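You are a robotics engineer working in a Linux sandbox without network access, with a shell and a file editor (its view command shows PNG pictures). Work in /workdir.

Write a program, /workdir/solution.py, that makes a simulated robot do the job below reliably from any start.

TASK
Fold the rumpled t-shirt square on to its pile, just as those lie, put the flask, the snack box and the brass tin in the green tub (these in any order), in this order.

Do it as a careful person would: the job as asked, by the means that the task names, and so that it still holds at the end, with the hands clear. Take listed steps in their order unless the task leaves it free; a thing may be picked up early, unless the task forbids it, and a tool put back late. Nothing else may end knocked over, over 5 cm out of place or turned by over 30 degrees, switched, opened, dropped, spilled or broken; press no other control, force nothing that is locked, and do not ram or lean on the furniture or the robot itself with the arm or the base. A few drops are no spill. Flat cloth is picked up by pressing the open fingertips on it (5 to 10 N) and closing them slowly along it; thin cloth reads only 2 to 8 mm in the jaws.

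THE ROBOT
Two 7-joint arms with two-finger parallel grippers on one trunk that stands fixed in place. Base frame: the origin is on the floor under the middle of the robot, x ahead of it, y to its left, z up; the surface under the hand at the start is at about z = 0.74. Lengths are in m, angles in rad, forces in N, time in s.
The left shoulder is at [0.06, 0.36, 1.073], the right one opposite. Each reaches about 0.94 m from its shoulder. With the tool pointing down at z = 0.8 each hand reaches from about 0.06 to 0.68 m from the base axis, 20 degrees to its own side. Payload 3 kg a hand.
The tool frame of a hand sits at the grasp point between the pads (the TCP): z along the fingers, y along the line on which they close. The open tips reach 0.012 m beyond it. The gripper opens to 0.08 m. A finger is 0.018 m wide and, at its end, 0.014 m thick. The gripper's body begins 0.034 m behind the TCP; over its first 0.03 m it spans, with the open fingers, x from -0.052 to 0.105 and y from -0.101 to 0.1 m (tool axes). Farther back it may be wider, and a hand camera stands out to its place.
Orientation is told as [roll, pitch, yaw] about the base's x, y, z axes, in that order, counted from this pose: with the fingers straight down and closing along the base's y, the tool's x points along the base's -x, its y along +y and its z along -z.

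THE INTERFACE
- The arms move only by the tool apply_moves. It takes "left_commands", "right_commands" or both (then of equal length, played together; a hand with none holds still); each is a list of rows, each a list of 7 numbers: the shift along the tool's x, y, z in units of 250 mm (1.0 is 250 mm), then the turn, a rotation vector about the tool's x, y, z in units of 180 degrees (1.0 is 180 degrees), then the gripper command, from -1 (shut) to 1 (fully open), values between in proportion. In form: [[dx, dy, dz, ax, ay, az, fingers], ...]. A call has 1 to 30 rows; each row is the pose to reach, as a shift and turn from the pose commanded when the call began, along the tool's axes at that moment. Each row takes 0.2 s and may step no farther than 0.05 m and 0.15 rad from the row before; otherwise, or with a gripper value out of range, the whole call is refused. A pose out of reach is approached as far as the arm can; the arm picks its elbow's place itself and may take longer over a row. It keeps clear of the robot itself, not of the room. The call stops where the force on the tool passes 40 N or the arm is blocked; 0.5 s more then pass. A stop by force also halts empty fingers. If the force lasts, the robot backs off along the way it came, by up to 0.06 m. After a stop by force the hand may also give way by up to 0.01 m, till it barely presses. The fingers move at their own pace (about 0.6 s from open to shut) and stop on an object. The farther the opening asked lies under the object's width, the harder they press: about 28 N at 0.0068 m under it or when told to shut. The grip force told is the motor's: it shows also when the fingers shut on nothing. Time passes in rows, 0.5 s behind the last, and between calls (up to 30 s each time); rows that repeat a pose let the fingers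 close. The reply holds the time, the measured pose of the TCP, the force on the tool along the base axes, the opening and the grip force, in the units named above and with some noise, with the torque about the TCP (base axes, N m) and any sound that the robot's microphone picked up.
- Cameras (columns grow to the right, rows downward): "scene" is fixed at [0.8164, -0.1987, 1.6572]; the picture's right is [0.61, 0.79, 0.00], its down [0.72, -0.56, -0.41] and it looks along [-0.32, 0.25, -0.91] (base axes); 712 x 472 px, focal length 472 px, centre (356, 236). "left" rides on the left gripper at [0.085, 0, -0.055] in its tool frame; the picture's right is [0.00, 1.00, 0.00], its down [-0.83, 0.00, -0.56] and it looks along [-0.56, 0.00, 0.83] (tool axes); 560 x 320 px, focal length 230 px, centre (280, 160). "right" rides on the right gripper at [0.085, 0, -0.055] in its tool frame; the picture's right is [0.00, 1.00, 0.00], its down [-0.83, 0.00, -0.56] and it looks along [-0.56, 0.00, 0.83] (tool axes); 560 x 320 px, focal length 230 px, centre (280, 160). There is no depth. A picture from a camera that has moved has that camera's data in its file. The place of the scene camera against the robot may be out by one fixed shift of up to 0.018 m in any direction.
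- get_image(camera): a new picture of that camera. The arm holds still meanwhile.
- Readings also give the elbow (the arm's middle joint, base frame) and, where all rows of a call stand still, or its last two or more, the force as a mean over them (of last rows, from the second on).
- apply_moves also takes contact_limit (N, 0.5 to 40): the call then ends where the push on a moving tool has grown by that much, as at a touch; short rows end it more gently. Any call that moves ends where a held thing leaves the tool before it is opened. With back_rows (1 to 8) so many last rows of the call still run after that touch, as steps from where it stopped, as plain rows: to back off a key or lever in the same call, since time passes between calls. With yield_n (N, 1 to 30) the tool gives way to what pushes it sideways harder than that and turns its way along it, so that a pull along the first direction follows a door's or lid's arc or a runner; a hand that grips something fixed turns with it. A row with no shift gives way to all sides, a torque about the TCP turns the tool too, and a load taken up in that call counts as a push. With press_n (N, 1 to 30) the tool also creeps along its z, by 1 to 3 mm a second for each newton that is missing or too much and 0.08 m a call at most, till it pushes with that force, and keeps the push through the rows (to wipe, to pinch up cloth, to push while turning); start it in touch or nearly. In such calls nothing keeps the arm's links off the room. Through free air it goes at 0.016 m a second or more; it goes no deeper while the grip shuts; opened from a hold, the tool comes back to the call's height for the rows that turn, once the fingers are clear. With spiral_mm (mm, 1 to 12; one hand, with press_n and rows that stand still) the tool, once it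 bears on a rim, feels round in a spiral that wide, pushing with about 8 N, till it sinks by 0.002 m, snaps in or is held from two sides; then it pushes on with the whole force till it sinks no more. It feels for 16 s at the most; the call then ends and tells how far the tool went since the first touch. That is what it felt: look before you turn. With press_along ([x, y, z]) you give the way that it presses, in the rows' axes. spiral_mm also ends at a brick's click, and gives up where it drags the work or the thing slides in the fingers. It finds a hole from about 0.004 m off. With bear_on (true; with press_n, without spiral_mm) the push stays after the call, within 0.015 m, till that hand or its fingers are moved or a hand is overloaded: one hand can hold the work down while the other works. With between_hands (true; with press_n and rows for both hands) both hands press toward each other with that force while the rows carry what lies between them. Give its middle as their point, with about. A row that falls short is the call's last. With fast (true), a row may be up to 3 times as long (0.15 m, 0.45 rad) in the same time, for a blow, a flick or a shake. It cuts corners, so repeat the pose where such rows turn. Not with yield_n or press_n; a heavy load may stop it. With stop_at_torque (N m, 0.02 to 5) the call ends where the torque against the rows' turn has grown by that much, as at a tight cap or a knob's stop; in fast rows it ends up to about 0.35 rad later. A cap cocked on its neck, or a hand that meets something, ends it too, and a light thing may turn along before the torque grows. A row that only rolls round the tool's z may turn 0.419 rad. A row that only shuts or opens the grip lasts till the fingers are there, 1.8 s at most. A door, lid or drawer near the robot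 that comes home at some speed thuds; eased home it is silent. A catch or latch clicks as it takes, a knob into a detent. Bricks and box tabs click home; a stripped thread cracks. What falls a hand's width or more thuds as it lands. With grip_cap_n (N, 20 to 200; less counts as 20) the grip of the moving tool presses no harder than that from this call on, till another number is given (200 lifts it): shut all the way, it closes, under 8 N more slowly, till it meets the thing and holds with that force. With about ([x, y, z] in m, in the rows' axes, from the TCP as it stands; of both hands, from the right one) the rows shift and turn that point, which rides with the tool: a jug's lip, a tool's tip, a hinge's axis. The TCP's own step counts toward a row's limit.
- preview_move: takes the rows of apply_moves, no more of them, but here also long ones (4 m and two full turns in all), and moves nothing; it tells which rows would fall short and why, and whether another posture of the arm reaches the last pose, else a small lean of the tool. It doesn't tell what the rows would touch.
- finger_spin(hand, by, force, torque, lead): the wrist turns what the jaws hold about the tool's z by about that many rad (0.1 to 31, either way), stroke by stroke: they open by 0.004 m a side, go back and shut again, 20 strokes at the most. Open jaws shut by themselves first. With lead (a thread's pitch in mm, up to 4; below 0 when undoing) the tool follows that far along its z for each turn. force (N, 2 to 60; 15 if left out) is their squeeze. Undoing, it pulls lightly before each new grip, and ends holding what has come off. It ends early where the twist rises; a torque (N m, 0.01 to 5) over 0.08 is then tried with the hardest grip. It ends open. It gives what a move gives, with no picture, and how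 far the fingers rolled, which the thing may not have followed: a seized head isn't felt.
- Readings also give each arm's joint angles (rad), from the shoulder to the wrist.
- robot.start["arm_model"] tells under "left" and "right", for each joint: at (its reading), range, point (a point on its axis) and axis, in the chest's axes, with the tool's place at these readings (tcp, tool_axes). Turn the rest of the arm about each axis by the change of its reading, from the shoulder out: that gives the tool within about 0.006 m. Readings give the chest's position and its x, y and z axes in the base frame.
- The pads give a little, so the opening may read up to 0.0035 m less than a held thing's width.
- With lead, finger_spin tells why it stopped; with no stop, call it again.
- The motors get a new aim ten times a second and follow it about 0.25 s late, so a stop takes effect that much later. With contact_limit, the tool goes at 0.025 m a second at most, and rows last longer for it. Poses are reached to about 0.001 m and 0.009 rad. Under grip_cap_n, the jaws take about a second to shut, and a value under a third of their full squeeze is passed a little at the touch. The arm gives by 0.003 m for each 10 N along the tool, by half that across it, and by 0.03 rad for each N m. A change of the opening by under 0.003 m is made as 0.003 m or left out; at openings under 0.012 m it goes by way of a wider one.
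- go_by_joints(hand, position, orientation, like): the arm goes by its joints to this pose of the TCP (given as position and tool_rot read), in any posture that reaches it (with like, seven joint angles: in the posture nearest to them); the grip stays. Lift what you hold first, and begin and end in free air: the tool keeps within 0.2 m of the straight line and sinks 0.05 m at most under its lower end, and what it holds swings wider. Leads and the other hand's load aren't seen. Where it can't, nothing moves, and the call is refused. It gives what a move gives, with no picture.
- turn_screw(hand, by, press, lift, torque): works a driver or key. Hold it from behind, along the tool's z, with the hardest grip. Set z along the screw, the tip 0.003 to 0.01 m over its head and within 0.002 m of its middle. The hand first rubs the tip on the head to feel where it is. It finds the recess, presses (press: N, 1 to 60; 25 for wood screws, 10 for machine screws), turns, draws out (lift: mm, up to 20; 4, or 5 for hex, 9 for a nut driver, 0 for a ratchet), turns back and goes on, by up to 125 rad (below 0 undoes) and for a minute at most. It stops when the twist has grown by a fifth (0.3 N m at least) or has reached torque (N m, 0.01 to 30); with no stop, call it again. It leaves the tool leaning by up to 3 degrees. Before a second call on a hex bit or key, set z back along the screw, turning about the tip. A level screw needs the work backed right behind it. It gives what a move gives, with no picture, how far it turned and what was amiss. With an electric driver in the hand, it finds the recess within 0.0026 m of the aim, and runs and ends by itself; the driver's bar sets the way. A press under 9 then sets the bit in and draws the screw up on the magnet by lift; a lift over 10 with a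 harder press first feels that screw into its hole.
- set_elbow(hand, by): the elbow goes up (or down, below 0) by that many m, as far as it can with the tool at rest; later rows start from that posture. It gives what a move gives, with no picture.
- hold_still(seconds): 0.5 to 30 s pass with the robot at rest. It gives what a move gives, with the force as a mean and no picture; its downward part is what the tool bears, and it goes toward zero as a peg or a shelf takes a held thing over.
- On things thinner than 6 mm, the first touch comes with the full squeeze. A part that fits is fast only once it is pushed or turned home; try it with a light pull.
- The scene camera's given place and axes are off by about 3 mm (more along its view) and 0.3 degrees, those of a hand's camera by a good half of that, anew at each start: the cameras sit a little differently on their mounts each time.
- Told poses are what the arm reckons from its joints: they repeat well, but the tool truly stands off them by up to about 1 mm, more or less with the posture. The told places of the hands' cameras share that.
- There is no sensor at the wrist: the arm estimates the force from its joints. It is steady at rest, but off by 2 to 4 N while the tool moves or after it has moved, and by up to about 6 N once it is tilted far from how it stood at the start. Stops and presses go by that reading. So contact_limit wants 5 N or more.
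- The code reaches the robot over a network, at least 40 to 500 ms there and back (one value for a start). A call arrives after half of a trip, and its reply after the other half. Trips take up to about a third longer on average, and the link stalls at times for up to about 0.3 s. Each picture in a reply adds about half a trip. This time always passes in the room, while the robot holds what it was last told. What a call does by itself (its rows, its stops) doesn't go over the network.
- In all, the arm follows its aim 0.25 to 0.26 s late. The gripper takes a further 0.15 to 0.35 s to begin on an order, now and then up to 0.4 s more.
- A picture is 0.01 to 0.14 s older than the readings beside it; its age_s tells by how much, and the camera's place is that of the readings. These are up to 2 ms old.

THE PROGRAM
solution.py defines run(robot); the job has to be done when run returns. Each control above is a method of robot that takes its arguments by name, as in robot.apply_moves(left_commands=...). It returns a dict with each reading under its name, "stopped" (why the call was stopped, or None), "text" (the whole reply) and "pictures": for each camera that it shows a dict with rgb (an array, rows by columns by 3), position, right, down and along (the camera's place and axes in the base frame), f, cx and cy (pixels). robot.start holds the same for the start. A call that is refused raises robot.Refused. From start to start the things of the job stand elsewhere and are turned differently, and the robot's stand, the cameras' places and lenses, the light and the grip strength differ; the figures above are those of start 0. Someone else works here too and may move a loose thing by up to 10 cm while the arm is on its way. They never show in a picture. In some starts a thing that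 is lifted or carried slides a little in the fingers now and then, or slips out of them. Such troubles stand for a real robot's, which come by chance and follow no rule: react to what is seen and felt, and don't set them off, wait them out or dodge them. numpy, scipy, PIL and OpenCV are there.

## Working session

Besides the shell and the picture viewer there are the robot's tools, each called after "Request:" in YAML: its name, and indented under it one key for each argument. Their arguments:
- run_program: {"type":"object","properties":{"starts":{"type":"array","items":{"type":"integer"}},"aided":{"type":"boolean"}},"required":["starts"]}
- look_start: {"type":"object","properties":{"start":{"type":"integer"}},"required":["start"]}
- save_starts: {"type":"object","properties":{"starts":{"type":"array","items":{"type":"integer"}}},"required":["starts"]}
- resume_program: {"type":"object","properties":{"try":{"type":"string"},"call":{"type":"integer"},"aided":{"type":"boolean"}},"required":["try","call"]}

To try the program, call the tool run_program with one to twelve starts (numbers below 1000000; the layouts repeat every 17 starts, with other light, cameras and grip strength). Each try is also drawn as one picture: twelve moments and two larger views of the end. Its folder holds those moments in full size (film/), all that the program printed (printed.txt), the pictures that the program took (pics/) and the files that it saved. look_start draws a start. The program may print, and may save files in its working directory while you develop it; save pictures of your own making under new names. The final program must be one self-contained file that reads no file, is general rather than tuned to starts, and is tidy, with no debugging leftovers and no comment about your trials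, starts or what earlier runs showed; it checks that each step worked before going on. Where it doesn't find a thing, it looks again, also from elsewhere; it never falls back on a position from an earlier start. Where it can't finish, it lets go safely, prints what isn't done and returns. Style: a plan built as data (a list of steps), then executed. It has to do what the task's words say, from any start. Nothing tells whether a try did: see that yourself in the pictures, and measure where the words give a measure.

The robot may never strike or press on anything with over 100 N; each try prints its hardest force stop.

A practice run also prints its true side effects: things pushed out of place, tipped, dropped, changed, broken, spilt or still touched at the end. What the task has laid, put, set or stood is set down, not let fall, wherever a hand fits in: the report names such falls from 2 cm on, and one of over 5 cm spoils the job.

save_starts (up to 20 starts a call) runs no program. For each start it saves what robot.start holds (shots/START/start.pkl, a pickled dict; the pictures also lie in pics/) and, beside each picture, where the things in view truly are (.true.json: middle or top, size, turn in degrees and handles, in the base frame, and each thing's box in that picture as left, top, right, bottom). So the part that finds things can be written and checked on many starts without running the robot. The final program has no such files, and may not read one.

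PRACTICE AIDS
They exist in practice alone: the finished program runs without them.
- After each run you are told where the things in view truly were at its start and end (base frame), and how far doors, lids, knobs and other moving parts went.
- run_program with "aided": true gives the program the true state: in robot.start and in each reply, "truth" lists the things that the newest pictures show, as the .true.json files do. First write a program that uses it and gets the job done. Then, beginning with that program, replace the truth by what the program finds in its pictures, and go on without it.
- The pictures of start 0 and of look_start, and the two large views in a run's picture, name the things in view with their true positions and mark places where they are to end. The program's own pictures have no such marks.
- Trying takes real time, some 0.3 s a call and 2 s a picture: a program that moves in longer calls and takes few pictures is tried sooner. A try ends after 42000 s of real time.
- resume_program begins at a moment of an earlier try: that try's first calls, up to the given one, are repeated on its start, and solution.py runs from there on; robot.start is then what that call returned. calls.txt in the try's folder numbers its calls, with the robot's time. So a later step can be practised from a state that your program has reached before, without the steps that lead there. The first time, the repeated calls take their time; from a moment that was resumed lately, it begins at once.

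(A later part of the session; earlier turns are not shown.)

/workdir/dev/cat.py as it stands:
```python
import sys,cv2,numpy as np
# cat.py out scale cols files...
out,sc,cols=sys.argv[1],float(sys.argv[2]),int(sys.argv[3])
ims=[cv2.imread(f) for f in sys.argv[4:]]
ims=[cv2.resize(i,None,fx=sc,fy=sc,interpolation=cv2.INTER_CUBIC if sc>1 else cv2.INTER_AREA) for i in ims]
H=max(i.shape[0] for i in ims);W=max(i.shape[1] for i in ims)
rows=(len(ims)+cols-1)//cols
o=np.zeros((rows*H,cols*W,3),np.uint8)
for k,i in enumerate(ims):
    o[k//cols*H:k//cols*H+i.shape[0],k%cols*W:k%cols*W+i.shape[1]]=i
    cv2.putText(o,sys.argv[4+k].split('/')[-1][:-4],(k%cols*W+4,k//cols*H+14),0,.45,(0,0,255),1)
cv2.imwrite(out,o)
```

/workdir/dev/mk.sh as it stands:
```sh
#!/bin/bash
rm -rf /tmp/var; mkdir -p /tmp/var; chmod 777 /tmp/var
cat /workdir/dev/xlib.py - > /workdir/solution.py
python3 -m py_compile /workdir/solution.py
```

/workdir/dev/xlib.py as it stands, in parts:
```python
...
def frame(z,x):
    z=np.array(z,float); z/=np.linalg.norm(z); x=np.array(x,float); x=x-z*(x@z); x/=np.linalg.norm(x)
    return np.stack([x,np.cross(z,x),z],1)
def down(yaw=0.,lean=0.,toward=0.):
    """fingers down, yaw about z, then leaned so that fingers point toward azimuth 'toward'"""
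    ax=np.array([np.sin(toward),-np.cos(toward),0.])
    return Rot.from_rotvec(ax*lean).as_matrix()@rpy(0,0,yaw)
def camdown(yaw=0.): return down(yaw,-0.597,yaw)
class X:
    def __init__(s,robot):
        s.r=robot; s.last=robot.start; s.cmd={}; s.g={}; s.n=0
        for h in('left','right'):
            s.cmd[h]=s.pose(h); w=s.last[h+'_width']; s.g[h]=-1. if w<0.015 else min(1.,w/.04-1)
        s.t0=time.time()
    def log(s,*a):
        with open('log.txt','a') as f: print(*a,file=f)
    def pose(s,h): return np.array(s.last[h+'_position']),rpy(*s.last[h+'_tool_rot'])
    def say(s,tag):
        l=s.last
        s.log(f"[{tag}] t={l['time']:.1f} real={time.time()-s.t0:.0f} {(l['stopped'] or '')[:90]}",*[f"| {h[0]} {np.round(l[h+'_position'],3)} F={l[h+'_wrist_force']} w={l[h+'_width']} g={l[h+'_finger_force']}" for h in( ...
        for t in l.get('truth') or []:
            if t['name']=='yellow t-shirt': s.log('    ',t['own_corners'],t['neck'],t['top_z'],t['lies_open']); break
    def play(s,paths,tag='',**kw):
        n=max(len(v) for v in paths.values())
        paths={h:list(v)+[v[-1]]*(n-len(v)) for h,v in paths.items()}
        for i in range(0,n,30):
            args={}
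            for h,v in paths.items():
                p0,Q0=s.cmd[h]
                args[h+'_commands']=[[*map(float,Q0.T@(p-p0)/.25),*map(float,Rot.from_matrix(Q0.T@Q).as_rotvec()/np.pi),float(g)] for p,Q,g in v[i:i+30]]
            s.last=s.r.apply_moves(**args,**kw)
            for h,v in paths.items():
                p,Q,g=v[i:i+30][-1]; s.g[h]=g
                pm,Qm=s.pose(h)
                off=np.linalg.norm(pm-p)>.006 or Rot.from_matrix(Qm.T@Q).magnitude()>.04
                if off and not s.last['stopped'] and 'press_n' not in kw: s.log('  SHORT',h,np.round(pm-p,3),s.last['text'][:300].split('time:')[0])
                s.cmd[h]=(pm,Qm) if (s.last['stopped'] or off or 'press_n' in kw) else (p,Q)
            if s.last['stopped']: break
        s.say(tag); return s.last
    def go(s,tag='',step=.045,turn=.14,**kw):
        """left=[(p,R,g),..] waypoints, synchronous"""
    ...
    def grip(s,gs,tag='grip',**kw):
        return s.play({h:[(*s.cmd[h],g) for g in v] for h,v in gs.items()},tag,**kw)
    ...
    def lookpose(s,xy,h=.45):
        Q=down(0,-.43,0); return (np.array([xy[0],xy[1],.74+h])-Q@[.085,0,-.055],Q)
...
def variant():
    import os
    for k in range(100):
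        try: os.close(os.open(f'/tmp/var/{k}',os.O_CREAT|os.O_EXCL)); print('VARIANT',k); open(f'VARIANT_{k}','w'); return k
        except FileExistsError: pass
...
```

View /workdir/view/a.jpg

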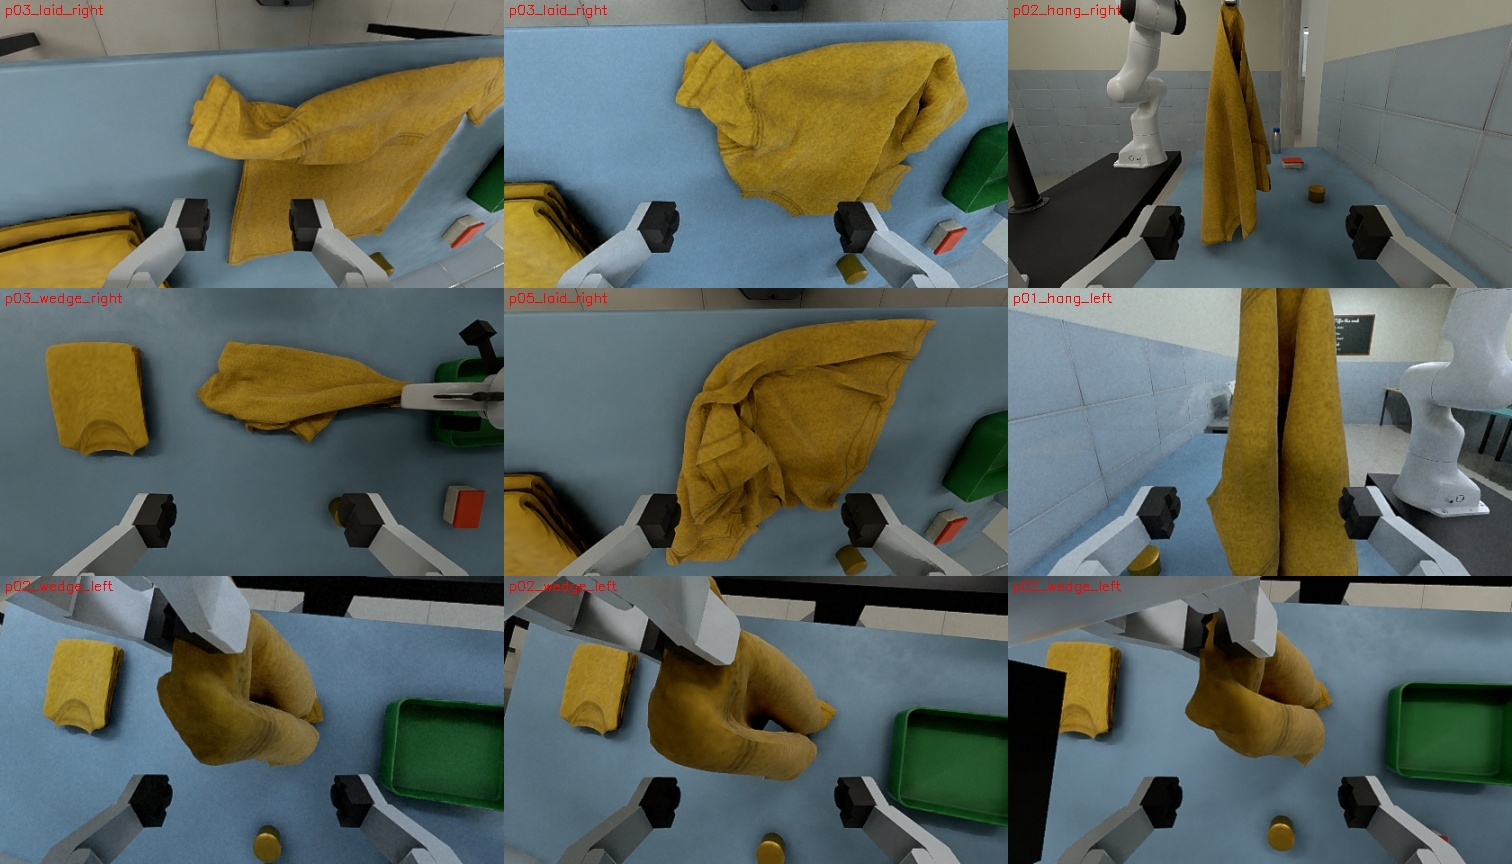

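```bash
cd /workdir; R=runs/005_start;  for s in 73 5; do tail -n +12 ${R}$s/log.txt | grep -v '^pic' | tail -26| cut -c1-200; echo; done; python3 dev/cat.py view/a.jpg 1.05 2 ${R}73/p02*.png ${R}56/p02*.png ${R}5/p04*.png ${R}73/film/11*
```

```text
[grip] t=22.8 real=72  | l [0.719 0.22  0.761] F=[0.0, 2.4, 0.9] w=0.0801 g=0.0 | r [ 0.571 -0.296  1.096] F=[0.0, 0.9, -1.3] w=0.0801 g=0.0
     [[0.515, -0.251, 0.741], [0.479, -0.194, 0.741], [0.456, -0.159, 0.745], [0.565, -0.317, 0.741]] [0.493, -0.13, 0.741] 0.813 0.24
[thing] t=24.7 real=76  | l [0.719 0.22  1.   ] F=[-0.9, 2.0, 0.2] w=0.0801 g=0.0 | r [ 0.572 -0.295  1.096] F=[0.0, 0.3, -1.5] w=0.0801 g=0.1
     [[0.515, -0.251, 0.741], [0.479, -0.194, 0.741], [0.456, -0.159, 0.745], [0.565, -0.317, 0.741]] [0.493, -0.13, 0.741] 0.813 0.24
[wait] t=28.7 real=85  | l [0.5  0.15 1.05] F=[1.4, 1.0, 1.4] w=0.0801 g=0.0 | r [ 0.571 -0.296  1.096] F=[0.0, 0.2, -1.1] w=0.0801 g=0.1
     [[0.515, -0.251, 0.741], [0.479, -0.194, 0.741], [0.456, -0.159, 0.745], [0.565, -0.317, 0.741]] [0.493, -0.13, 0.741] 0.813 0.24
[over] t=31.4 real=113  | l [0.5  0.15 1.05] F=[0.3, 0.4, 0.6] w=0.0801 g=0.1 | r [ 0.56  -0.311  0.759] F=[-1.1, -1.7, 10.0] w=0.0399 g=0.0
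     [[0.515, -0.247, 0.741], [0.479, -0.194, 0.741], [0.456, -0.159, 0.746], [0.57, -0.318, 0.741]] [0.495, -0.133, 0.743] 0.804 0.25
[grip] t=37.0 real=308  | l [0.5  0.15 1.05] F=[0.3, -0.2, 1.5] w=0.0801 g=0.0 | r [ 0.56  -0.311  0.758] F=[-2.1, -0.5, 10.0] w=0.0059 g=15.2
     [[0.516, -0.248, 0.741], [0.479, -0.195, 0.741], [0.457, -0.16, 0.747], [0.561, -0.31, 0.74]] [0.502, -0.135, 0.746] 0.803 0.24
[lift] t=40.6 real=418  | l [0.5  0.15 1.05] F=[1.2, 1.1, 2.5] w=0.0801 g=0.0 | r [ 0.5   -0.17   1.351] F=[-0.9, -0.9, -2.9] w=0.0049 g=31.1
     [[0.468, -0.207, 1.088], [0.47, -0.088, 0.935], [0.513, -0.107, 0.934], [0.499, -0.161, 1.332]] [0.563, -0.157, 1.145] 1.353 0.13
[air] t=43.3 real=485  | l [ 0.511 -0.12   0.945] F=[0.7, 0.8, 0.1] w=0.0399 g=0.0 | r [ 0.499 -0.17   1.35 ] F=[-0.8, -0.6, -2.9] w=0.0049 g=31.0
     [[0.471, -0.224, 1.092], [0.483, -0.142, 0.926], [0.524, -0.14, 0.931], [0.499, -0.161, 1.331]] [0.565, -0.177, 1.147] 1.352 0.11
[grip] t=49.0 real=615  | l [ 0.511 -0.12   0.945] F=[0.9, 0.4, -0.1] w=0.0024 g=7.9 | r [ 0.499 -0.17   1.35 ] F=[-0.7, -0.7, -3.0] w=0.0049 g=31.1
     [[0.47, -0.217, 1.09], [0.473, -0.114, 0.926], [0.511, -0.13, 0.931], [0.499, -0.161, 1.331]] [0.564, -0.171, 1.146] 1.352 0.12
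[stretch] t=52.8 real=761  | l [0.68 0.03 1.1 ] F=[0.7, -0.8, -0.6] w=0.0024 g=8.0 | r [ 0.68 -0.37  1.1 ] F=[-2.0, 0.9, -0.5] w=0.0049 g=31.3
     [[0.699, -0.384, 0.831], [0.692, -0.098, 0.768], [0.692, 0.027, 1.09], [0.68, -0.365, 1.08]] [0.687, -0.178, 1.007] 1.105 0.15
[lay] t=56.3 real=832  | l [0.3   0.03  0.766] F=[0.0, -0.6, -0.7] w=0.0024 g=7.9 | r [ 0.299 -0.37   0.766] F=[-0.5, 0.2, 0.2] w=0.0049 g=30.7
     [[0.535, -0.393, 0.746], [0.596, -0.089, 0.744], [0.313, 0.027, 0.756], [0.299, -0.366, 0.745]] [0.371, -0.175, 0.747] 0.777 0.68
[grip] t=57.8 real=855  | l [0.3   0.03  0.765] F=[-0.3, 0.7, -0.8] w=0.0395 g=0.1 | r [ 0.299 -0.37   0.766] F=[-1.1, 0.2, 2.1] w=0.0395 g=0.1
     [[0.535, -0.393, 0.746], [0.595, -0.089, 0.745], [0.303, 0.037, 0.762], [0.298, -0.379, 0.741]] [0.372, -0.176, 0.746] 0.782 0.7
  SHORT left [-0.101 -0.2   -0.235] 
  SHORT right [-0.233 -0.219 -0.251] 
[away] t=61.9 real=899  | l [0.299 0.05  0.865] F=[-0.3, -0.1, -0.2] w=0.0395 g=0.0 | r [ 0.301 -0.389  0.854] F=[-0.7, -0.3, 0.1] w=0.0399 g=0.1
     [[0.535, -0.393, 0.746], [0.595, -0.089, 0.745], [0.29, 0.046, 0.754], [0.302, -0.382, 0.741]] [0.372, -0.176, 0.746] 0.781 0.71

[grip] t=47.4 real=557  | l [ 0.5  -0.05  1.25] F=[0.5, -1.3, 1.1] w=0.0018 g=43.7 | r [ 0.5  -0.33  1.25] F=[2.8, 0.8, 0.8] w=0.0801 g=0.0
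     [[0.473, -0.008, 0.961], [0.515, -0.053, 1.231], [0.47, 0.058, 0.91], [0.437, 0.021, 0.754]] [0.506, 0.027, 0.819] 1.252 0.12
[swap] t=51.8 real=650  | l [ 0.48  -0.2    1.249] F=[1.1, -1.6, 0.5] w=0.0018 g=44.0 | r [ 0.501 -0.551  1.049] F=[3.0, -2.6, 1.4] w=0.0801 g=0.2
     [[0.492, -0.215, 0.973], [0.496, -0.203, 1.229], [0.542, -0.242, 0.887], [0.453, -0.113, 0.744]] [0.491, -0.23, 0.802] 1.252 0.14
[drag] t=56.0 real=765  | l [0.479 0.06  0.799] F=[0.6, -0.6, 0.8] w=0.0018 g=43.9 | r [ 0.5   -0.551  1.05 ] F=[2.7, -3.2, 0.3] w=0.0801 g=0.0
     [[0.508, -0.153, 0.751], [0.493, 0.049, 0.782], [0.543, -0.255, 0.741], [0.47, -0.134, 0.742]] [0.449, -0.323, 0.741] 0.802 0.36
[look] t=59.7 real=820  | l [0.479 0.06  0.8  ] F=[0.9, -0.7, 0.4] w=0.0018 g=43.8 | r [ 0.534 -0.25   1.105] F=[0.3, 1.0, -1.3] w=0.0801 g=0.1
     [[0.508, -0.153, 0.751], [0.493, 0.049, 0.783], [0.543, -0.255, 0.741], [0.47, -0.134, 0.742]] [0.449, -0.323, 0.741] 0.803 0.36
[over] t=63.0 real=871  | l [0.48 0.06 0.8 ] F=[0.9, -2.5, 0.1] w=0.0018 g=44.2 | r [ 0.502 -0.157  0.759] F=[-0.5, -1.0, 10.2] w=0.04 g=0.5
     [[0.509, -0.152, 0.745], [0.494, 0.05, 0.783], [0.544, -0.254, 0.741], [0.472, -0.134, 0.741]] [0.45, -0.322, 0.742] 0.803 0.36
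[grip] t=68.8 real=994  | l [0.479 0.06  0.8  ] F=[0.6, -3.2, 0.5] w=0.0018 g=44.0 | r [ 0.503 -0.157  0.759] F=[-1.1, 0.2, 13.0] w=0.0053 g=9.3
     [[0.506, -0.151, 0.744], [0.494, 0.05, 0.783], [0.551, -0.249, 0.741], [0.478, -0.13, 0.741]] [0.452, -0.317, 0.742] 0.803 0.34
[up] t=70.1 real=1018  | l [0.48 0.06 0.9 ] F=[0.4, -1.3, 0.0] w=0.0018 g=43.9 | r [ 0.501 -0.158  0.854] F=[-0.1, 1.7, -0.8] w=0.0048 g=8.3
     [[0.512, -0.134, 0.75], [0.494, 0.051, 0.882], [0.551, -0.195, 0.753], [0.48, -0.124, 0.741]] [0.457, -0.313, 0.742] 0.902 0.32
  SHORT left [-0.003 -0.005  0.003] 
[stretch] t=72.8 real=1063  | l [ 0.677 -0.05   1.133] F=[-1.5, -9.6, 1.2] w=0.0018 g=43.7 | r [ 0.679 -0.291  1.132] F=[1.1, 8.3, -1.1] w=0.0037 g=43.9
     [[0.725, -0.134, 0.87], [0.69, -0.062, 1.116], [0.764, -0.277, 1.036], [0.683, -0.28, 0.754]] [0.749, -0.281, 0.928] 1.136 0.16
[lay] t=76.4 real=1155  | l [ 0.304 -0.043  0.765] F=[1.6, -13.8, 3.0] w=0.002 g=43.9 | r [ 0.303 -0.291  0.766] F=[3.0, 12.8, -1.1] w=0.004 g=44.2
     [[0.526, -0.112, 0.742], [0.317, -0.052, 0.748], [0.41, -0.302, 0.792], [0.601, -0.317, 0.741]] [0.483, -0.306, 0.775] 0.794 0.51
  SHORT right [0.004 0.007 0.002] 
[grip] t=78.6 real=1185  | l [ 0.304 -0.048  0.767] F=[0.4, -0.2, 2.1] w=0.0398 g=0.1 | r [ 0.304 -0.288  0.767] F=[1.9, 1.3, -0.6] w=0.0396 g=0.1
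     [[0.528, -0.111, 0.742], [0.304, -0.064, 0.745], [0.414, -0.302, 0.789], [0.601, -0.317, 0.741]] [0.484, -0.306, 0.774] 0.792 0.54
  SHORT left [-0.075 -0.207 -0.186] 
  SHORT right [-0.205 -0.125 -0.212] 
[away] t=82.6 real=1222  | l [0.325 0.043 0.914] F=[0.6, -0.8, -0.1] w=0.0398 g=0.1 | r [ 0.33  -0.295  0.892] F=[0.4, 0.0, 0.2] w=0.0796 g=0.1
     [[0.528, -0.111, 0.742], [0.304, -0.065, 0.745], [0.415, -0.302, 0.789], [0.601, -0.317, 0.741]] [0.484, -0.306, 0.774] 0.792 0.54
```

View /workdir/view/a.jpg

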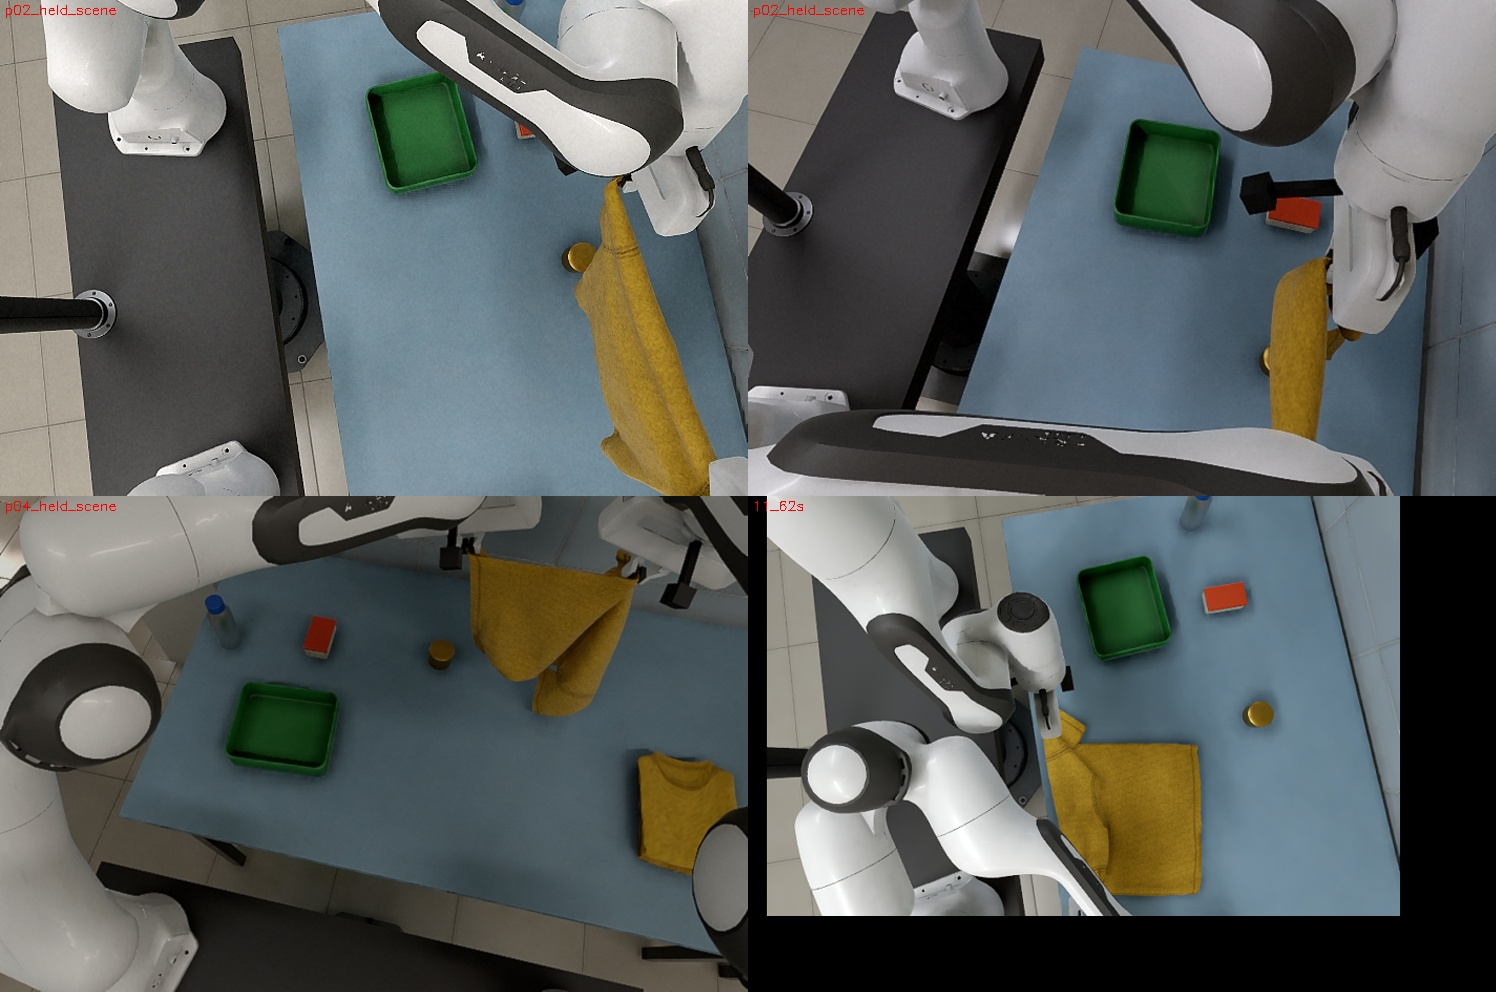

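```bash
cd /workdir
python3 - <<'E'
s=open('dev/xlib.py').read()
s=s.replace("s.last['text'][:300].split('time:')[0])","s.extra())")
s=s.replace("    def pose(s,h)","""    def extra(s): return [l for l in s.last['text'].split('\\n') if not l.startswith(('left_','right_','chest','time:')) and 'joints allow' not in l]
    def pose(s,h)""")
s=s.replace("""        for t in l.get('truth') or []:
            if t['name']=='yellow t-shirt': s.log""","""        if s.verbose: s.log('     q',l['left_joint angles'],l['left_elbow'],l['right_joint angles'],l['right_elbow'],s.extra())
        else:
          for t in l.get('truth') or []:
            if t['name']=='yellow t-shirt': s.log""")
s=s.replace("class X:","class X:\n    verbose=False")
open('dev/xlib.py','w').write(s)
E
dev/mk.sh <<'E'
def run(robot):
    v=variant(); x=X(robot); x.verbose=True
    if v==0:
        x.go('wait',left=([.5,.15,1.05],frame([.1,-1,0.3],[0,0,1])))
        x.go('over',right=([.56,-.31,.9],down(.75)))
        x.go('lift',right=[([.5,-.17,1.35],down(0,.5,np.pi/2))])
        x.go('air',left=([.51,-.12,.96],frame([0,-1,0.],[0,0,1])))
        def both(px,z,yc=-.17,span=.4): return dict(left=[([a,yc+span/2,b],down(0,.3,-np.pi/2)) for a,b in zip(px,z)],right=[([a,yc-span/2,b],down(0,.3,np.pi/2)) for a,b in zip(px,z)])
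        x.go('stretch',**both([.6,.68],[1.1,1.1]))
        x.go('lay',**both([.6,.4,.3],[1.,.9,.83]))
        x.go('away',left=[(x.cmd['left'][0]+[0,.02,.1],None),([.4,.25,1.1],down(0))],right=[(x.cmd['right'][0]+[0,-.02,.1],None),(*x.lookpose((.48,-.17)),1)])
    if v==1:
        for k in range(2):
          for p in ([.7,0,.9],[.5,-.25,.9],[.3,-.2,.9],[.3,.1,1.],[.6,.26,1.05]):
            x.go('l',left=(p,down(0)),right=([.5,-.7,1.1],down(0)))
        for yaw in (-1.57,-3.14,0,1.57,0): x.go('yaw',left=([.5,-.1,.95],down(yaw)))
        x.grip({'left':[0]}); x.grip({'left':[-1]});x.grip({'left':[0]})
        p,Q=x.cmd['left']; x.play({'left':[(p+[0,0,.0003*k],Q,-1) for k in range(1,4)]},'closemove')
        x.grip({'left':[-.5]});x.grip({'left':[1]})
    if v==2:
        x.go('l',left=([.5,.5,1.1],down(0)))
        for p,Q in (([.5,-.2,1.],down(0)),([.5,-.2,1.],down(1.57)),([.38,-.56,1.],down(1.57)),([.38,-.56,.9],down(1.57,1.0,0)),([.38,-.56,1.],down(1.57)),([.7,-.56,1.],down(-1.57)),([.35,-.76,.9],down(-1.57)),([.35,-.76,.9],down(-1.57,1.0,0)),([.85,-.1,.9],down(0,.6,.3)),([.3,-.3,.9],down(0)),([.24,-.3,.8],down(1.57))):
            x.go('r',right=(p,Q))
E
```

```text
(no output)
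```

Request:
run_program:
  starts: [5,22,39]

```text
start 5: the program ran to its end; ended at 38 s after 12 calls; force stops 0; side effects: none; picture: runs/006_start5/film.png
truly, at the start (base frame, m): yellow t-shirt middle [0.497, -0.245, 0.766], its own corners (two of the hem, then the upper outer ends) [[0.515, -0.251, 0.741], [0.479, -0.194, 0.741], [0.456, -0.159, 0.745], [0.565, -0.317, 0.741]], the middle of its top edge [0.493, -0.13, 0.741], 24% lying open; flask middle [0.333, 0.144, 0.807], turned 19.0 degrees; school basket top [0.487, 0.232, 0.745], turned 4.0 degrees; snack box middle [0.389, -0.044, 0.758], turned -123.0 degrees; brass tin middle [0.733, -0.047, 0.762], turned -88.0 degrees; green tub middle [0.487, 0.232, 0.765], turned 4.0 degrees; folded yellow t-shirt middle [0.491, -0.555, 0.771], turned -89.0 degrees
truly, at the end (base frame, m): yellow t-shirt middle [0.497, -0.245, 0.766], its own corners (two of the hem, then the upper outer ends) [[0.515, -0.251, 0.741], [0.479, -0.194, 0.741], [0.456, -0.159, 0.745], [0.565, -0.317, 0.741]], the middle of its top edge [0.493, -0.13, 0.741], 24% lying open; flask middle [0.333, 0.144, 0.807], turned 19.0 degrees; school basket top [0.487, 0.232, 0.745], turned 4.0 degrees; snack box middle [0.389, -0.044, 0.758], turned -123.0 degrees; brass tin middle [0.733, -0.047, 0.762], turned -88.0 degrees; folded yellow t-shirt middle [0.491, -0.555, 0.771], turned -89.0 degrees; folded yellow t-shirt middle [0.49, -0.563, 0.75], turned -91.0 degrees; green tub middle [0.487, 0.232, 0.765], turned 4.0 degrees
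VARIANT 2

start 22: the program ran to its end; ended at 59 s after 21 calls; force stops 0; side effects: none; picture: runs/006_start22/film.png
truly, at the start (base frame, m): yellow t-shirt middle [0.497, -0.245, 0.766], its own corners (two of the hem, then the upper outer ends) [[0.515, -0.251, 0.741], [0.479, -0.194, 0.741], [0.456, -0.159, 0.745], [0.565, -0.317, 0.741]], the middle of its top edge [0.493, -0.13, 0.741], 24% lying open; flask middle [0.333, 0.144, 0.807], turned 19.0 degrees; school basket top [0.487, 0.232, 0.745], turned 4.0 degrees; snack box middle [0.389, -0.044, 0.758], turned -123.0 degrees; brass tin middle [0.733, -0.047, 0.762], turned -88.0 degrees; green tub middle [0.487, 0.232, 0.765], turned 4.0 degrees; folded yellow t-shirt middle [0.491, -0.555, 0.771], turned -89.0 degrees; folded yellow t-shirt middle [0.49, -0.563, 0.75], turned -91.0 degrees
truly, at the end (base frame, m): yellow t-shirt middle [0.497, -0.245, 0.766], its own corners (two of the hem, then the upper outer ends) [[0.515, -0.251, 0.741], [0.479, -0.194, 0.741], [0.456, -0.159, 0.745], [0.565, -0.317, 0.741]], the middle of its top edge [0.493, -0.13, 0.741], 24% lying open; school basket top [0.487, 0.232, 0.745], turned 4.0 degrees; brass tin middle [0.733, -0.047, 0.762], turned -88.0 degrees; folded yellow t-shirt middle [0.491, -0.555, 0.771], turned -89.0 degrees; folded yellow t-shirt middle [0.49, -0.563, 0.75], turned -91.0 degrees; green tub middle [0.487, 0.232, 0.765], turned 4.0 degrees
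VARIANT 1

start 39: the program ran to its end; ended at 22 s after 7 calls; force stops 1, the hardest at 58 N; side effects: none; picture: runs/006_start39/film.png
truly, at the start (base frame, m): yellow t-shirt middle [0.497, -0.245, 0.766], its own corners (two of the hem, then the upper outer ends) [[0.515, -0.251, 0.741], [0.479, -0.194, 0.741], [0.456, -0.159, 0.745], [0.565, -0.317, 0.741]], the middle of its top edge [0.493, -0.13, 0.741], 24% lying open; flask middle [0.333, 0.144, 0.807], turned 19.0 degrees; school basket top [0.487, 0.232, 0.745], turned 4.0 degrees; snack box middle [0.389, -0.044, 0.758], turned -123.0 degrees; brass tin middle [0.733, -0.047, 0.762], turned -88.0 degrees; green tub middle [0.487, 0.232, 0.765], turned 4.0 degrees; folded yellow t-shirt middle [0.491, -0.555, 0.771], turned -89.0 degrees; folded yellow t-shirt middle [0.49, -0.563, 0.75], turned -91.0 degrees
truly, at the end (base frame, m): yellow t-shirt middle [0.497, -0.245, 0.766], its own corners (two of the hem, then the upper outer ends) [[0.515, -0.251, 0.741], [0.479, -0.194, 0.741], [0.456, -0.159, 0.745], [0.565, -0.317, 0.741]], the middle of its top edge [0.493, -0.13, 0.741], 24% lying open; flask middle [0.333, 0.145, 0.807], turned 20.0 degrees; school basket top [0.487, 0.232, 0.745], turned 4.0 degrees; snack box middle [0.389, -0.044, 0.758], turned -123.0 degrees; brass tin middle [0.733, -0.047, 0.762], turned -88.0 degrees; green tub middle [0.487, 0.232, 0.765], turned 4.0 degrees
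VARIANT 0
```

```bash
cd /workdir; for d in runs/006*; do cat $d/printed.txt; sed -E 's/F=\[[^]]*\] //g; s/ g=[0-9.]*//g; s/real=[0-9]*//' $d/log.txt | cut -c1-420; done
```

```text
VARIANT 1
[l] t=3.5   | l [ 0.7 -0.   0.9] w=0.0801 | r [ 0.501 -0.698  1.101] w=0.0801
     q [0.408, 0.77, 0.141, 1.375, -0.117, 1.005, 0.572] [0.3111, 0.239, 1.2432] [-0.23, 0.002, -0.422, 1.99, 0.0, 1.15, -0.654] [0.126, -0.4101, 1.389] []
[l] t=6.8   | l [ 0.5  -0.25  0.9 ] w=0.0801 | r [ 0.5 -0.7  1.1] w=0.0801
     q [0.817, 0.843, 0.187, 1.251, -0.161, 1.061, 1.021] [0.2471, 0.1378, 1.223] [-0.234, 0.005, -0.426, 1.988, 0.002, 1.148, -0.66] [0.127, -0.411, 1.389] []
[l] t=8.9   | l [ 0.3   -0.199  0.9  ] w=0.0801 | r [ 0.5 -0.7  1.1] w=0.0801
     q [0.92, 0.41, 0.255, 1.993, -0.15, 0.752, 1.264] [0.164, 0.1891, 1.3311] [-0.234, 0.005, -0.426, 1.986, 0.003, 1.15, -0.66] [0.127, -0.411, 1.389] []
[l] t=11.6   | l [0.3 0.1 1. ] w=0.0801 | r [ 0.501 -0.7    1.1  ] w=0.0801
     q [0.709, -0.517, 0.12, 2.777, 0.08, 0.876, 0.761] [-0.0109, 0.4079, 1.388] [-0.234, 0.007, -0.426, 1.986, 0.003, 1.15, -0.66] [0.127, -0.411, 1.389] []
[l] t=15.0   | l [0.6   0.259 1.05 ] w=0.0801 | r [ 0.501 -0.7    1.1  ] w=0.0801
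     q [0.408, 0.024, -0.225, 2.094, 0.005, 1.023, 0.18] [0.148, 0.3419, 1.387] [-0.232, 0.005, -0.424, 1.986, 0.002, 1.15, -0.66] [0.127, -0.411, 1.389] []
[l] t=18.3   | l [0.701 0.001 0.901] w=0.0801 | r [ 0.501 -0.7    1.1  ] w=0.0801
     q [0.597, 0.768, -0.115, 1.374, 0.094, 1.007, 0.463] [0.296, 0.212, 1.2442] [-0.232, 0.005, -0.424, 1.986, 0.002, 1.15, -0.658] [0.127, -0.411, 1.389] []
[l] t=20.9   | l [ 0.499 -0.25   0.9  ] w=0.0801 | r [ 0.5 -0.7  1.1] w=0.0801
     q [0.976, 0.831, -0.042, 1.257, 0.033, 1.056, 0.93] [0.225, 0.1229, 1.2251] [-0.234, 0.005, -0.424, 1.986, 0.002, 1.15, -0.658] [0.127, -0.411, 1.389] []
[l] t=22.9   | l [ 0.3   -0.198  0.9  ] w=0.0801 | r [ 0.501 -0.7    1.1  ] w=0.0801
     q [1.192, 0.394, -0.028, 1.998, 0.012, 0.745, 1.159] [0.1349, 0.177, 1.3331] [-0.232, 0.005, -0.424, 1.986, 0.002, 1.15, -0.658] [0.127, -0.411, 1.389] []
[l] t=25.4   | l [0.3   0.101 1.   ] w=0.0801 | r [ 0.501 -0.7    1.1  ] w=0.0801
     q [0.99, -0.524, -0.176, 2.779, -0.11, 0.88, 0.908] [0.024, 0.4411, 1.3871] [-0.234, 0.005, -0.424, 1.986, 0.002, 1.152, -0.658] [0.127, -0.411, 1.389] []
[l] t=28.7   | l [0.6  0.26 1.05] w=0.0801 | r [ 0.501 -0.7    1.1  ] w=0.0801
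     q [0.775, 0.03, -0.595, 2.094, 0.019, 1.023, 0.169] [0.1481, 0.3389, 1.387] [-0.232, 0.005, -0.424, 1.986, 0.002, 1.15, -0.658] [0.127, -0.411, 1.389] []
[yaw] t=32.0   | l [ 0.5  -0.1   0.95] w=0.0801 | r [ 0.501 -0.7    1.1  ] w=0.0801
     q [1.002, 0.403, -0.211, 1.852, 0.106, 0.899, -0.834] [0.1811, 0.2031, 1.332] [-0.232, 0.005, -0.424, 1.986, 0.002, 1.15, -0.658] [0.127, -0.411, 1.389] []
[yaw] t=35.3   | l [ 0.499 -0.101  0.95 ] w=0.0801 | r [ 0.501 -0.7    1.1  ] w=0.0801
     q [0.794, 0.393, 0.017, 1.854, -0.012, 0.895, -2.325] [0.197, 0.2182, 1.333] [-0.234, 0.005, -0.424, 1.986, 0.002, 1.15, -0.658] [0.127, -0.411, 1.389] []
[yaw] t=41.0   | l [ 0.499 -0.1    0.95 ] w=0.0801 | r [ 0.501 -0.7    1.1  ] w=0.0801
     q [1.243, 0.436, -0.478, 1.852, 0.25, 0.909, 0.648] [0.1599, 0.183, 1.329] [-0.234, 0.005, -0.424, 1.986, 0.002, 1.15, -0.658] [0.127, -0.411, 1.389] []
[yaw] t=45.1   | l [ 0.5   -0.099  0.95 ] w=0.0801 | r [ 0.501 -0.7    1.1  ] w=0.0801
     q [1.541, 0.553, -0.831, 1.833, 0.487, 0.977, 2.072] [0.1272, 0.1481, 1.313] [-0.234, 0.005, -0.424, 1.986, 0.002, 1.15, -0.658] [0.127, -0.411, 1.389] []
[yaw] t=48.5   | l [ 0.5  -0.1   0.95] w=0.0801 | r [ 0.501 -0.7    1.1  ] w=0.0801
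     q [1.304, 0.454, -0.55, 1.848, 0.297, 0.92, 0.614] [0.1549, 0.1771, 1.326] [-0.234, 0.005, -0.424, 1.986, 0.002, 1.15, -0.658] [0.127, -0.411, 1.389] []
[grip] t=50.1   | l [ 0.5  -0.1   0.95] w=0.0399 | r [ 0.501 -0.7    1.1  ] w=0.0801
     q [1.304, 0.454, -0.55, 1.848, 0.297, 0.92, 0.616] [0.1549, 0.1771, 1.326] [-0.234, 0.005, -0.424, 1.986, 0.002, 1.15, -0.658] [0.127, -0.411, 1.389] []
[grip] t=51.7   | l [ 0.5  -0.1   0.95] w=0.0 | r [ 0.501 -0.7    1.1  ] w=0.0801
     q [1.304, 0.454, -0.55, 1.848, 0.297, 0.92, 0.616] [0.1549, 0.1771, 1.326] [-0.234, 0.005, -0.424, 1.986, 0.002, 1.15, -0.658] [0.127, -0.411, 1.389] []
[grip] t=53.2   | l [ 0.5  -0.1   0.95] w=0.0399 | r [ 0.501 -0.7    1.1  ] w=0.0801
     q [1.304, 0.454, -0.55, 1.848, 0.297, 0.92, 0.616] [0.1549, 0.1771, 1.326] [-0.234, 0.005, -0.424, 1.986, 0.002, 1.15, -0.658] [0.127, -0.411, 1.389] []
[closemove] t=55.5   | l [ 0.5   -0.1    0.951] w=0.0 | r [ 0.501 -0.7    1.1  ] w=0.0801
     q [1.304, 0.452, -0.55, 1.847, 0.295, 0.922, 0.616] [0.1551, 0.177, 1.3271] [-0.234, 0.005, -0.424, 1.986, 0.002, 1.15, -0.658] [0.127, -0.411, 1.389] []
[grip] t=57.0   | l [ 0.5   -0.1    0.951] w=0.0201 | r [ 0.501 -0.7    1.1  ] w=0.0801
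     q [1.304, 0.452, -0.55, 1.847, 0.295, 0.922, 0.616] [0.1551, 0.177, 1.3271] [-0.234, 0.005, -0.424, 1.986, 0.002, 1.15, -0.658] [0.127, -0.411, 1.389] []
[grip] t=59.0   | l [ 0.5   -0.1    0.951] w=0.0801 | r [ 0.501 -0.7    1.1  ] w=0.0801
     q [1.304, 0.452, -0.55, 1.847, 0.295, 0.922, 0.616] [0.1551, 0.177, 1.3271] [-0.234, 0.005, -0.424, 1.986, 0.002, 1.15, -0.658] [0.127, -0.411, 1.389] []
VARIANT 0
[wait] t=4.0   | l [0.5   0.151 1.05 ] w=0.08 | r [ 0.485 -0.23   0.997] w=0.08
     q [0.086, 0.162, -0.105, 2.515, 1.787, 1.81, 0.478] [0.1921, 0.3569, 1.372] [0.18, -0.209, 0.119, 2.51, 0.031, 0.84, 0.272] [0.0726, -0.3479, 1.399] []
[over] t=5.8   | l [0.5   0.151 1.05 ] w=0.08 | r [ 0.56 -0.31  0.9 ] w=0.08
     q [0.086, 0.162, -0.103, 2.517, 1.785, 1.81, 0.475] [0.1921, 0.3569, 1.372] [0.098, 0.143, 0.002, 2.388, -0.003, 0.611, -0.649] [0.186, -0.347, 1.374] []
[lift] t=8.6   | l [0.5   0.151 1.05 ] w=0.08 | r [ 0.5  -0.17  1.35] w=0.08
     q [0.086, 0.162, -0.103, 2.517, 1.785, 1.81, 0.475] [0.1921, 0.3569, 1.372] [0.134, -0.29, 0.058, 1.749, 0.499, 1.58, 0.227] [0.048, -0.3569, 1.3988] []
[air] t=10.6   | l [ 0.51  -0.12   0.959] w=0.08 | r [ 0.5  -0.17  1.35] w=0.08
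     q [0.461, 0.476, 0.136, 2.103, 2.056, 1.229, 0.461] [0.2501, 0.2531, 1.316] [0.134, -0.288, 0.056, 1.751, 0.501, 1.578, 0.222] [0.049, -0.357, 1.399] []
[stretch] t=15.2   | l [0.679 0.029 1.101] w=0.08 | r [ 0.679 -0.371  1.102] w=0.08
     q [0.527, 0.396, -0.124, 1.494, 0.351, 1.152, 0.288] [0.236, 0.269, 1.333] [-0.01, 0.213, -0.101, 1.724, 0.337, 1.253, -0.218] [0.2068, -0.3699, 1.3649] []
[lay] t=18.6  stopped in row 10 (left hand): the force on the tool passed its limit at 58 N (the reading | l [0.345 0.048 0.866] w=0.08 | r [ 0.342 -0.37   0.861] w=0.08
     q [0.785, 0.03, 0.082, 2.717, 0.611, 0.278, 0.351] [0.1199, 0.291, 1.386] [-0.145, -0.279, 0.068, 3.03, 0.686, 0.517, -0.698] [0.053, -0.353, 1.3988] ['stops so far: 1, the hardest at 58 N', 'stopped in row 10 (left hand): the force on the tool passed its limit at 58 N (the readings are from after the stop); the commanded pose is now the measured one']
  SHORT left [ 0.001 -0.006 -0.005] ['stops so far: 1, the hardest at 58 N']
[away] t=22.2   | l [0.401 0.244 1.095] w=0.08 | r [ 0.534 -0.171  1.105] w=0.08
     q [0.379, -0.637, -0.059, 2.62, 0.0, 1.114, 0.295] [-0.0512, 0.4099, 1.3758] [-0.197, 0.14, 0.553, 1.787, 0.079, 1.634, 0.356] [0.1799, -0.3399, 1.3759] ['stops so far: 1, the hardest at 58 N']
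VARIANT 2
[l] t=2.8   | l [0.5   0.499 1.1  ] w=0.0801 | r [ 0.495 -0.2    1.025] w=0.0801
     q [-0.005, -0.291, -0.279, 2.3, -0.089, 1.124, -0.236] [0.0452, 0.3832, 1.3979] [0.232, -0.195, 0.117, 2.414, 0.028, 0.922, 0.33] [0.0758, -0.3461, 1.3991] []
[r] t=3.6   | l [0.5   0.499 1.1  ] w=0.0801 | r [ 0.5 -0.2  1. ] w=0.0801
     q [-0.005, -0.293, -0.279, 2.3, -0.089, 1.124, -0.236] [0.0452, 0.3832, 1.3979] [0.23, -0.143, 0.119, 2.431, 0.023, 0.853, 0.332] [0.093, -0.342, 1.3971] []
[r] t=6.7   | l [0.5   0.499 1.1  ] w=0.0801 | r [ 0.5 -0.2  1. ] w=0.0801
     q [-0.005, -0.291, -0.279, 2.3, -0.089, 1.124, -0.236] [0.0452, 0.3832, 1.3979] [0.333, -0.143, 0.016, 2.429, 0.002, 0.857, -1.227] [0.0939, -0.3469, 1.3979] []
[r] t=10.0   | l [0.5   0.499 1.101] w=0.0801 | r [ 0.381 -0.56   1.   ] w=0.0801
     q [-0.005, -0.293, -0.279, 2.299, -0.089, 1.126, -0.236] [0.0452, 0.3832, 1.3979] [-0.072, -0.475, -0.494, 2.695, -0.286, 0.894, -1.908] [-0.0221, -0.3929, 1.3869] []
[r] t=14.5   | l [0.5   0.499 1.1  ] w=0.0801 | r [ 0.382 -0.56   0.903] w=0.0801
     q [-0.005, -0.293, -0.278, 2.3, -0.089, 1.124, -0.236] [0.0439, 0.3829, 1.3981] [-1.937, -1.119, 1.548, 3.033, 2.436, 1.517, -3.648] [0.2391, -0.1249, 1.2129] []
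[r] t=17.6   | l [0.5   0.499 1.1  ] w=0.0801 | r [ 0.383 -0.561  1.002] w=0.0801
     q [-0.005, -0.291, -0.279, 2.299, -0.089, 1.126, -0.236] [0.0451, 0.3829, 1.3979] [-1.969, -1.41, 1.196, 2.567, 1.15, 1.639, -3.011] [0.25, -0.1071, 1.1529] []
[r] t=22.8   | l [0.5   0.499 1.1  ] w=0.0801 | r [ 0.703 -0.56   0.996] w=0.0801
     q [-0.005, -0.291, -0.279, 2.299, -0.089, 1.126, -0.236] [0.0451, 0.3829, 1.3979] [-2.512, -1.433, 1.408, 1.524, 1.426, 1.752, 0.654] [0.3591, -0.2419, 1.129] []
[r] t=26.3   | l [0.5   0.499 1.1  ] w=0.0801 | r [ 0.353 -0.76   0.902] w=0.0801
     q [-0.005, -0.291, -0.279, 2.299, -0.089, 1.126, -0.236] [0.0451, 0.3829, 1.3979] [-2.639, -1.381, 1.541, 2.283, 1.389, 1.47, -0.204] [0.371, -0.2831, 1.1351] []
[r] t=28.6   | l [0.5   0.499 1.1  ] w=0.0801 | r [ 0.353 -0.76   0.902] w=0.0801
     q [-0.005, -0.291, -0.279, 2.299, -0.089, 1.126, -0.236] [0.0451, 0.3829, 1.3979] [-2.855, -1.087, 1.656, 2.55, 2.115, 1.773, -0.728] [0.355, -0.3589, 1.214] []
  SHORT right [ 0.002  0.002 -0.006] []
[r] t=33.1   | l [0.5   0.499 1.1  ] w=0.0801 | r [ 0.852 -0.098  0.894] w=0.0801
     q [-0.005, -0.293, -0.279, 2.299, -0.089, 1.126, -0.236] [0.0451, 0.3829, 1.3979] [-2.07, -1.487, 1.782, 1.255, 1.747, 0.895, -0.3] [0.2821, -0.121, 1.082] []
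  SHORT right [ 0.014  0.002 -0.002] ["right hand out of reach, approached as far as the arm can: row 14 (row 14: the arm would meet the robot's body; short by 0.015 m and 0.017 rad)"]
[r] t=37.1   | l [0.5   0.499 1.1  ] w=0.0801 | r [ 0.314 -0.298  0.898] w=0.0801
     q [-0.005, -0.291, -0.279, 2.299, -0.089, 1.126, -0.236] [0.0451, 0.3829, 1.3979] [-0.731, -1.52, 1.405, 3.033, 1.419, 1.527, -0.63] [-0.1199, -0.0889, 1.1031] ["right hand out of reach, approached as far as the arm can: row 14 (row 14: the arm would meet the robot's body; short by 0.015 m and 0.017 rad)"]
  SHORT right [0.073 0.002 0.096] ["right hand out of reach, approached as far as the arm can: row 1 (row 1: the arm would meet the robot's body; short by 0.008 m and 0.105 rad)"]
[r] t=38.1   | l [0.5   0.499 1.1  ] w=0.0801 | r [ 0.313 -0.298  0.896] w=0.0801
     q [-0.005, -0.291, -0.279, 2.299, -0.089, 1.126, -0.236] [0.0451, 0.3829, 1.3979] [-0.747, -1.642, 1.45, 3.033, 1.477, 1.648, -0.663] [-0.1161, -0.085, 1.06] ["right hand out of reach, approached as far as the arm can: row 1 (row 1: the arm would meet the robot's body; short by 0.008 m and 0.105 rad)"]
```

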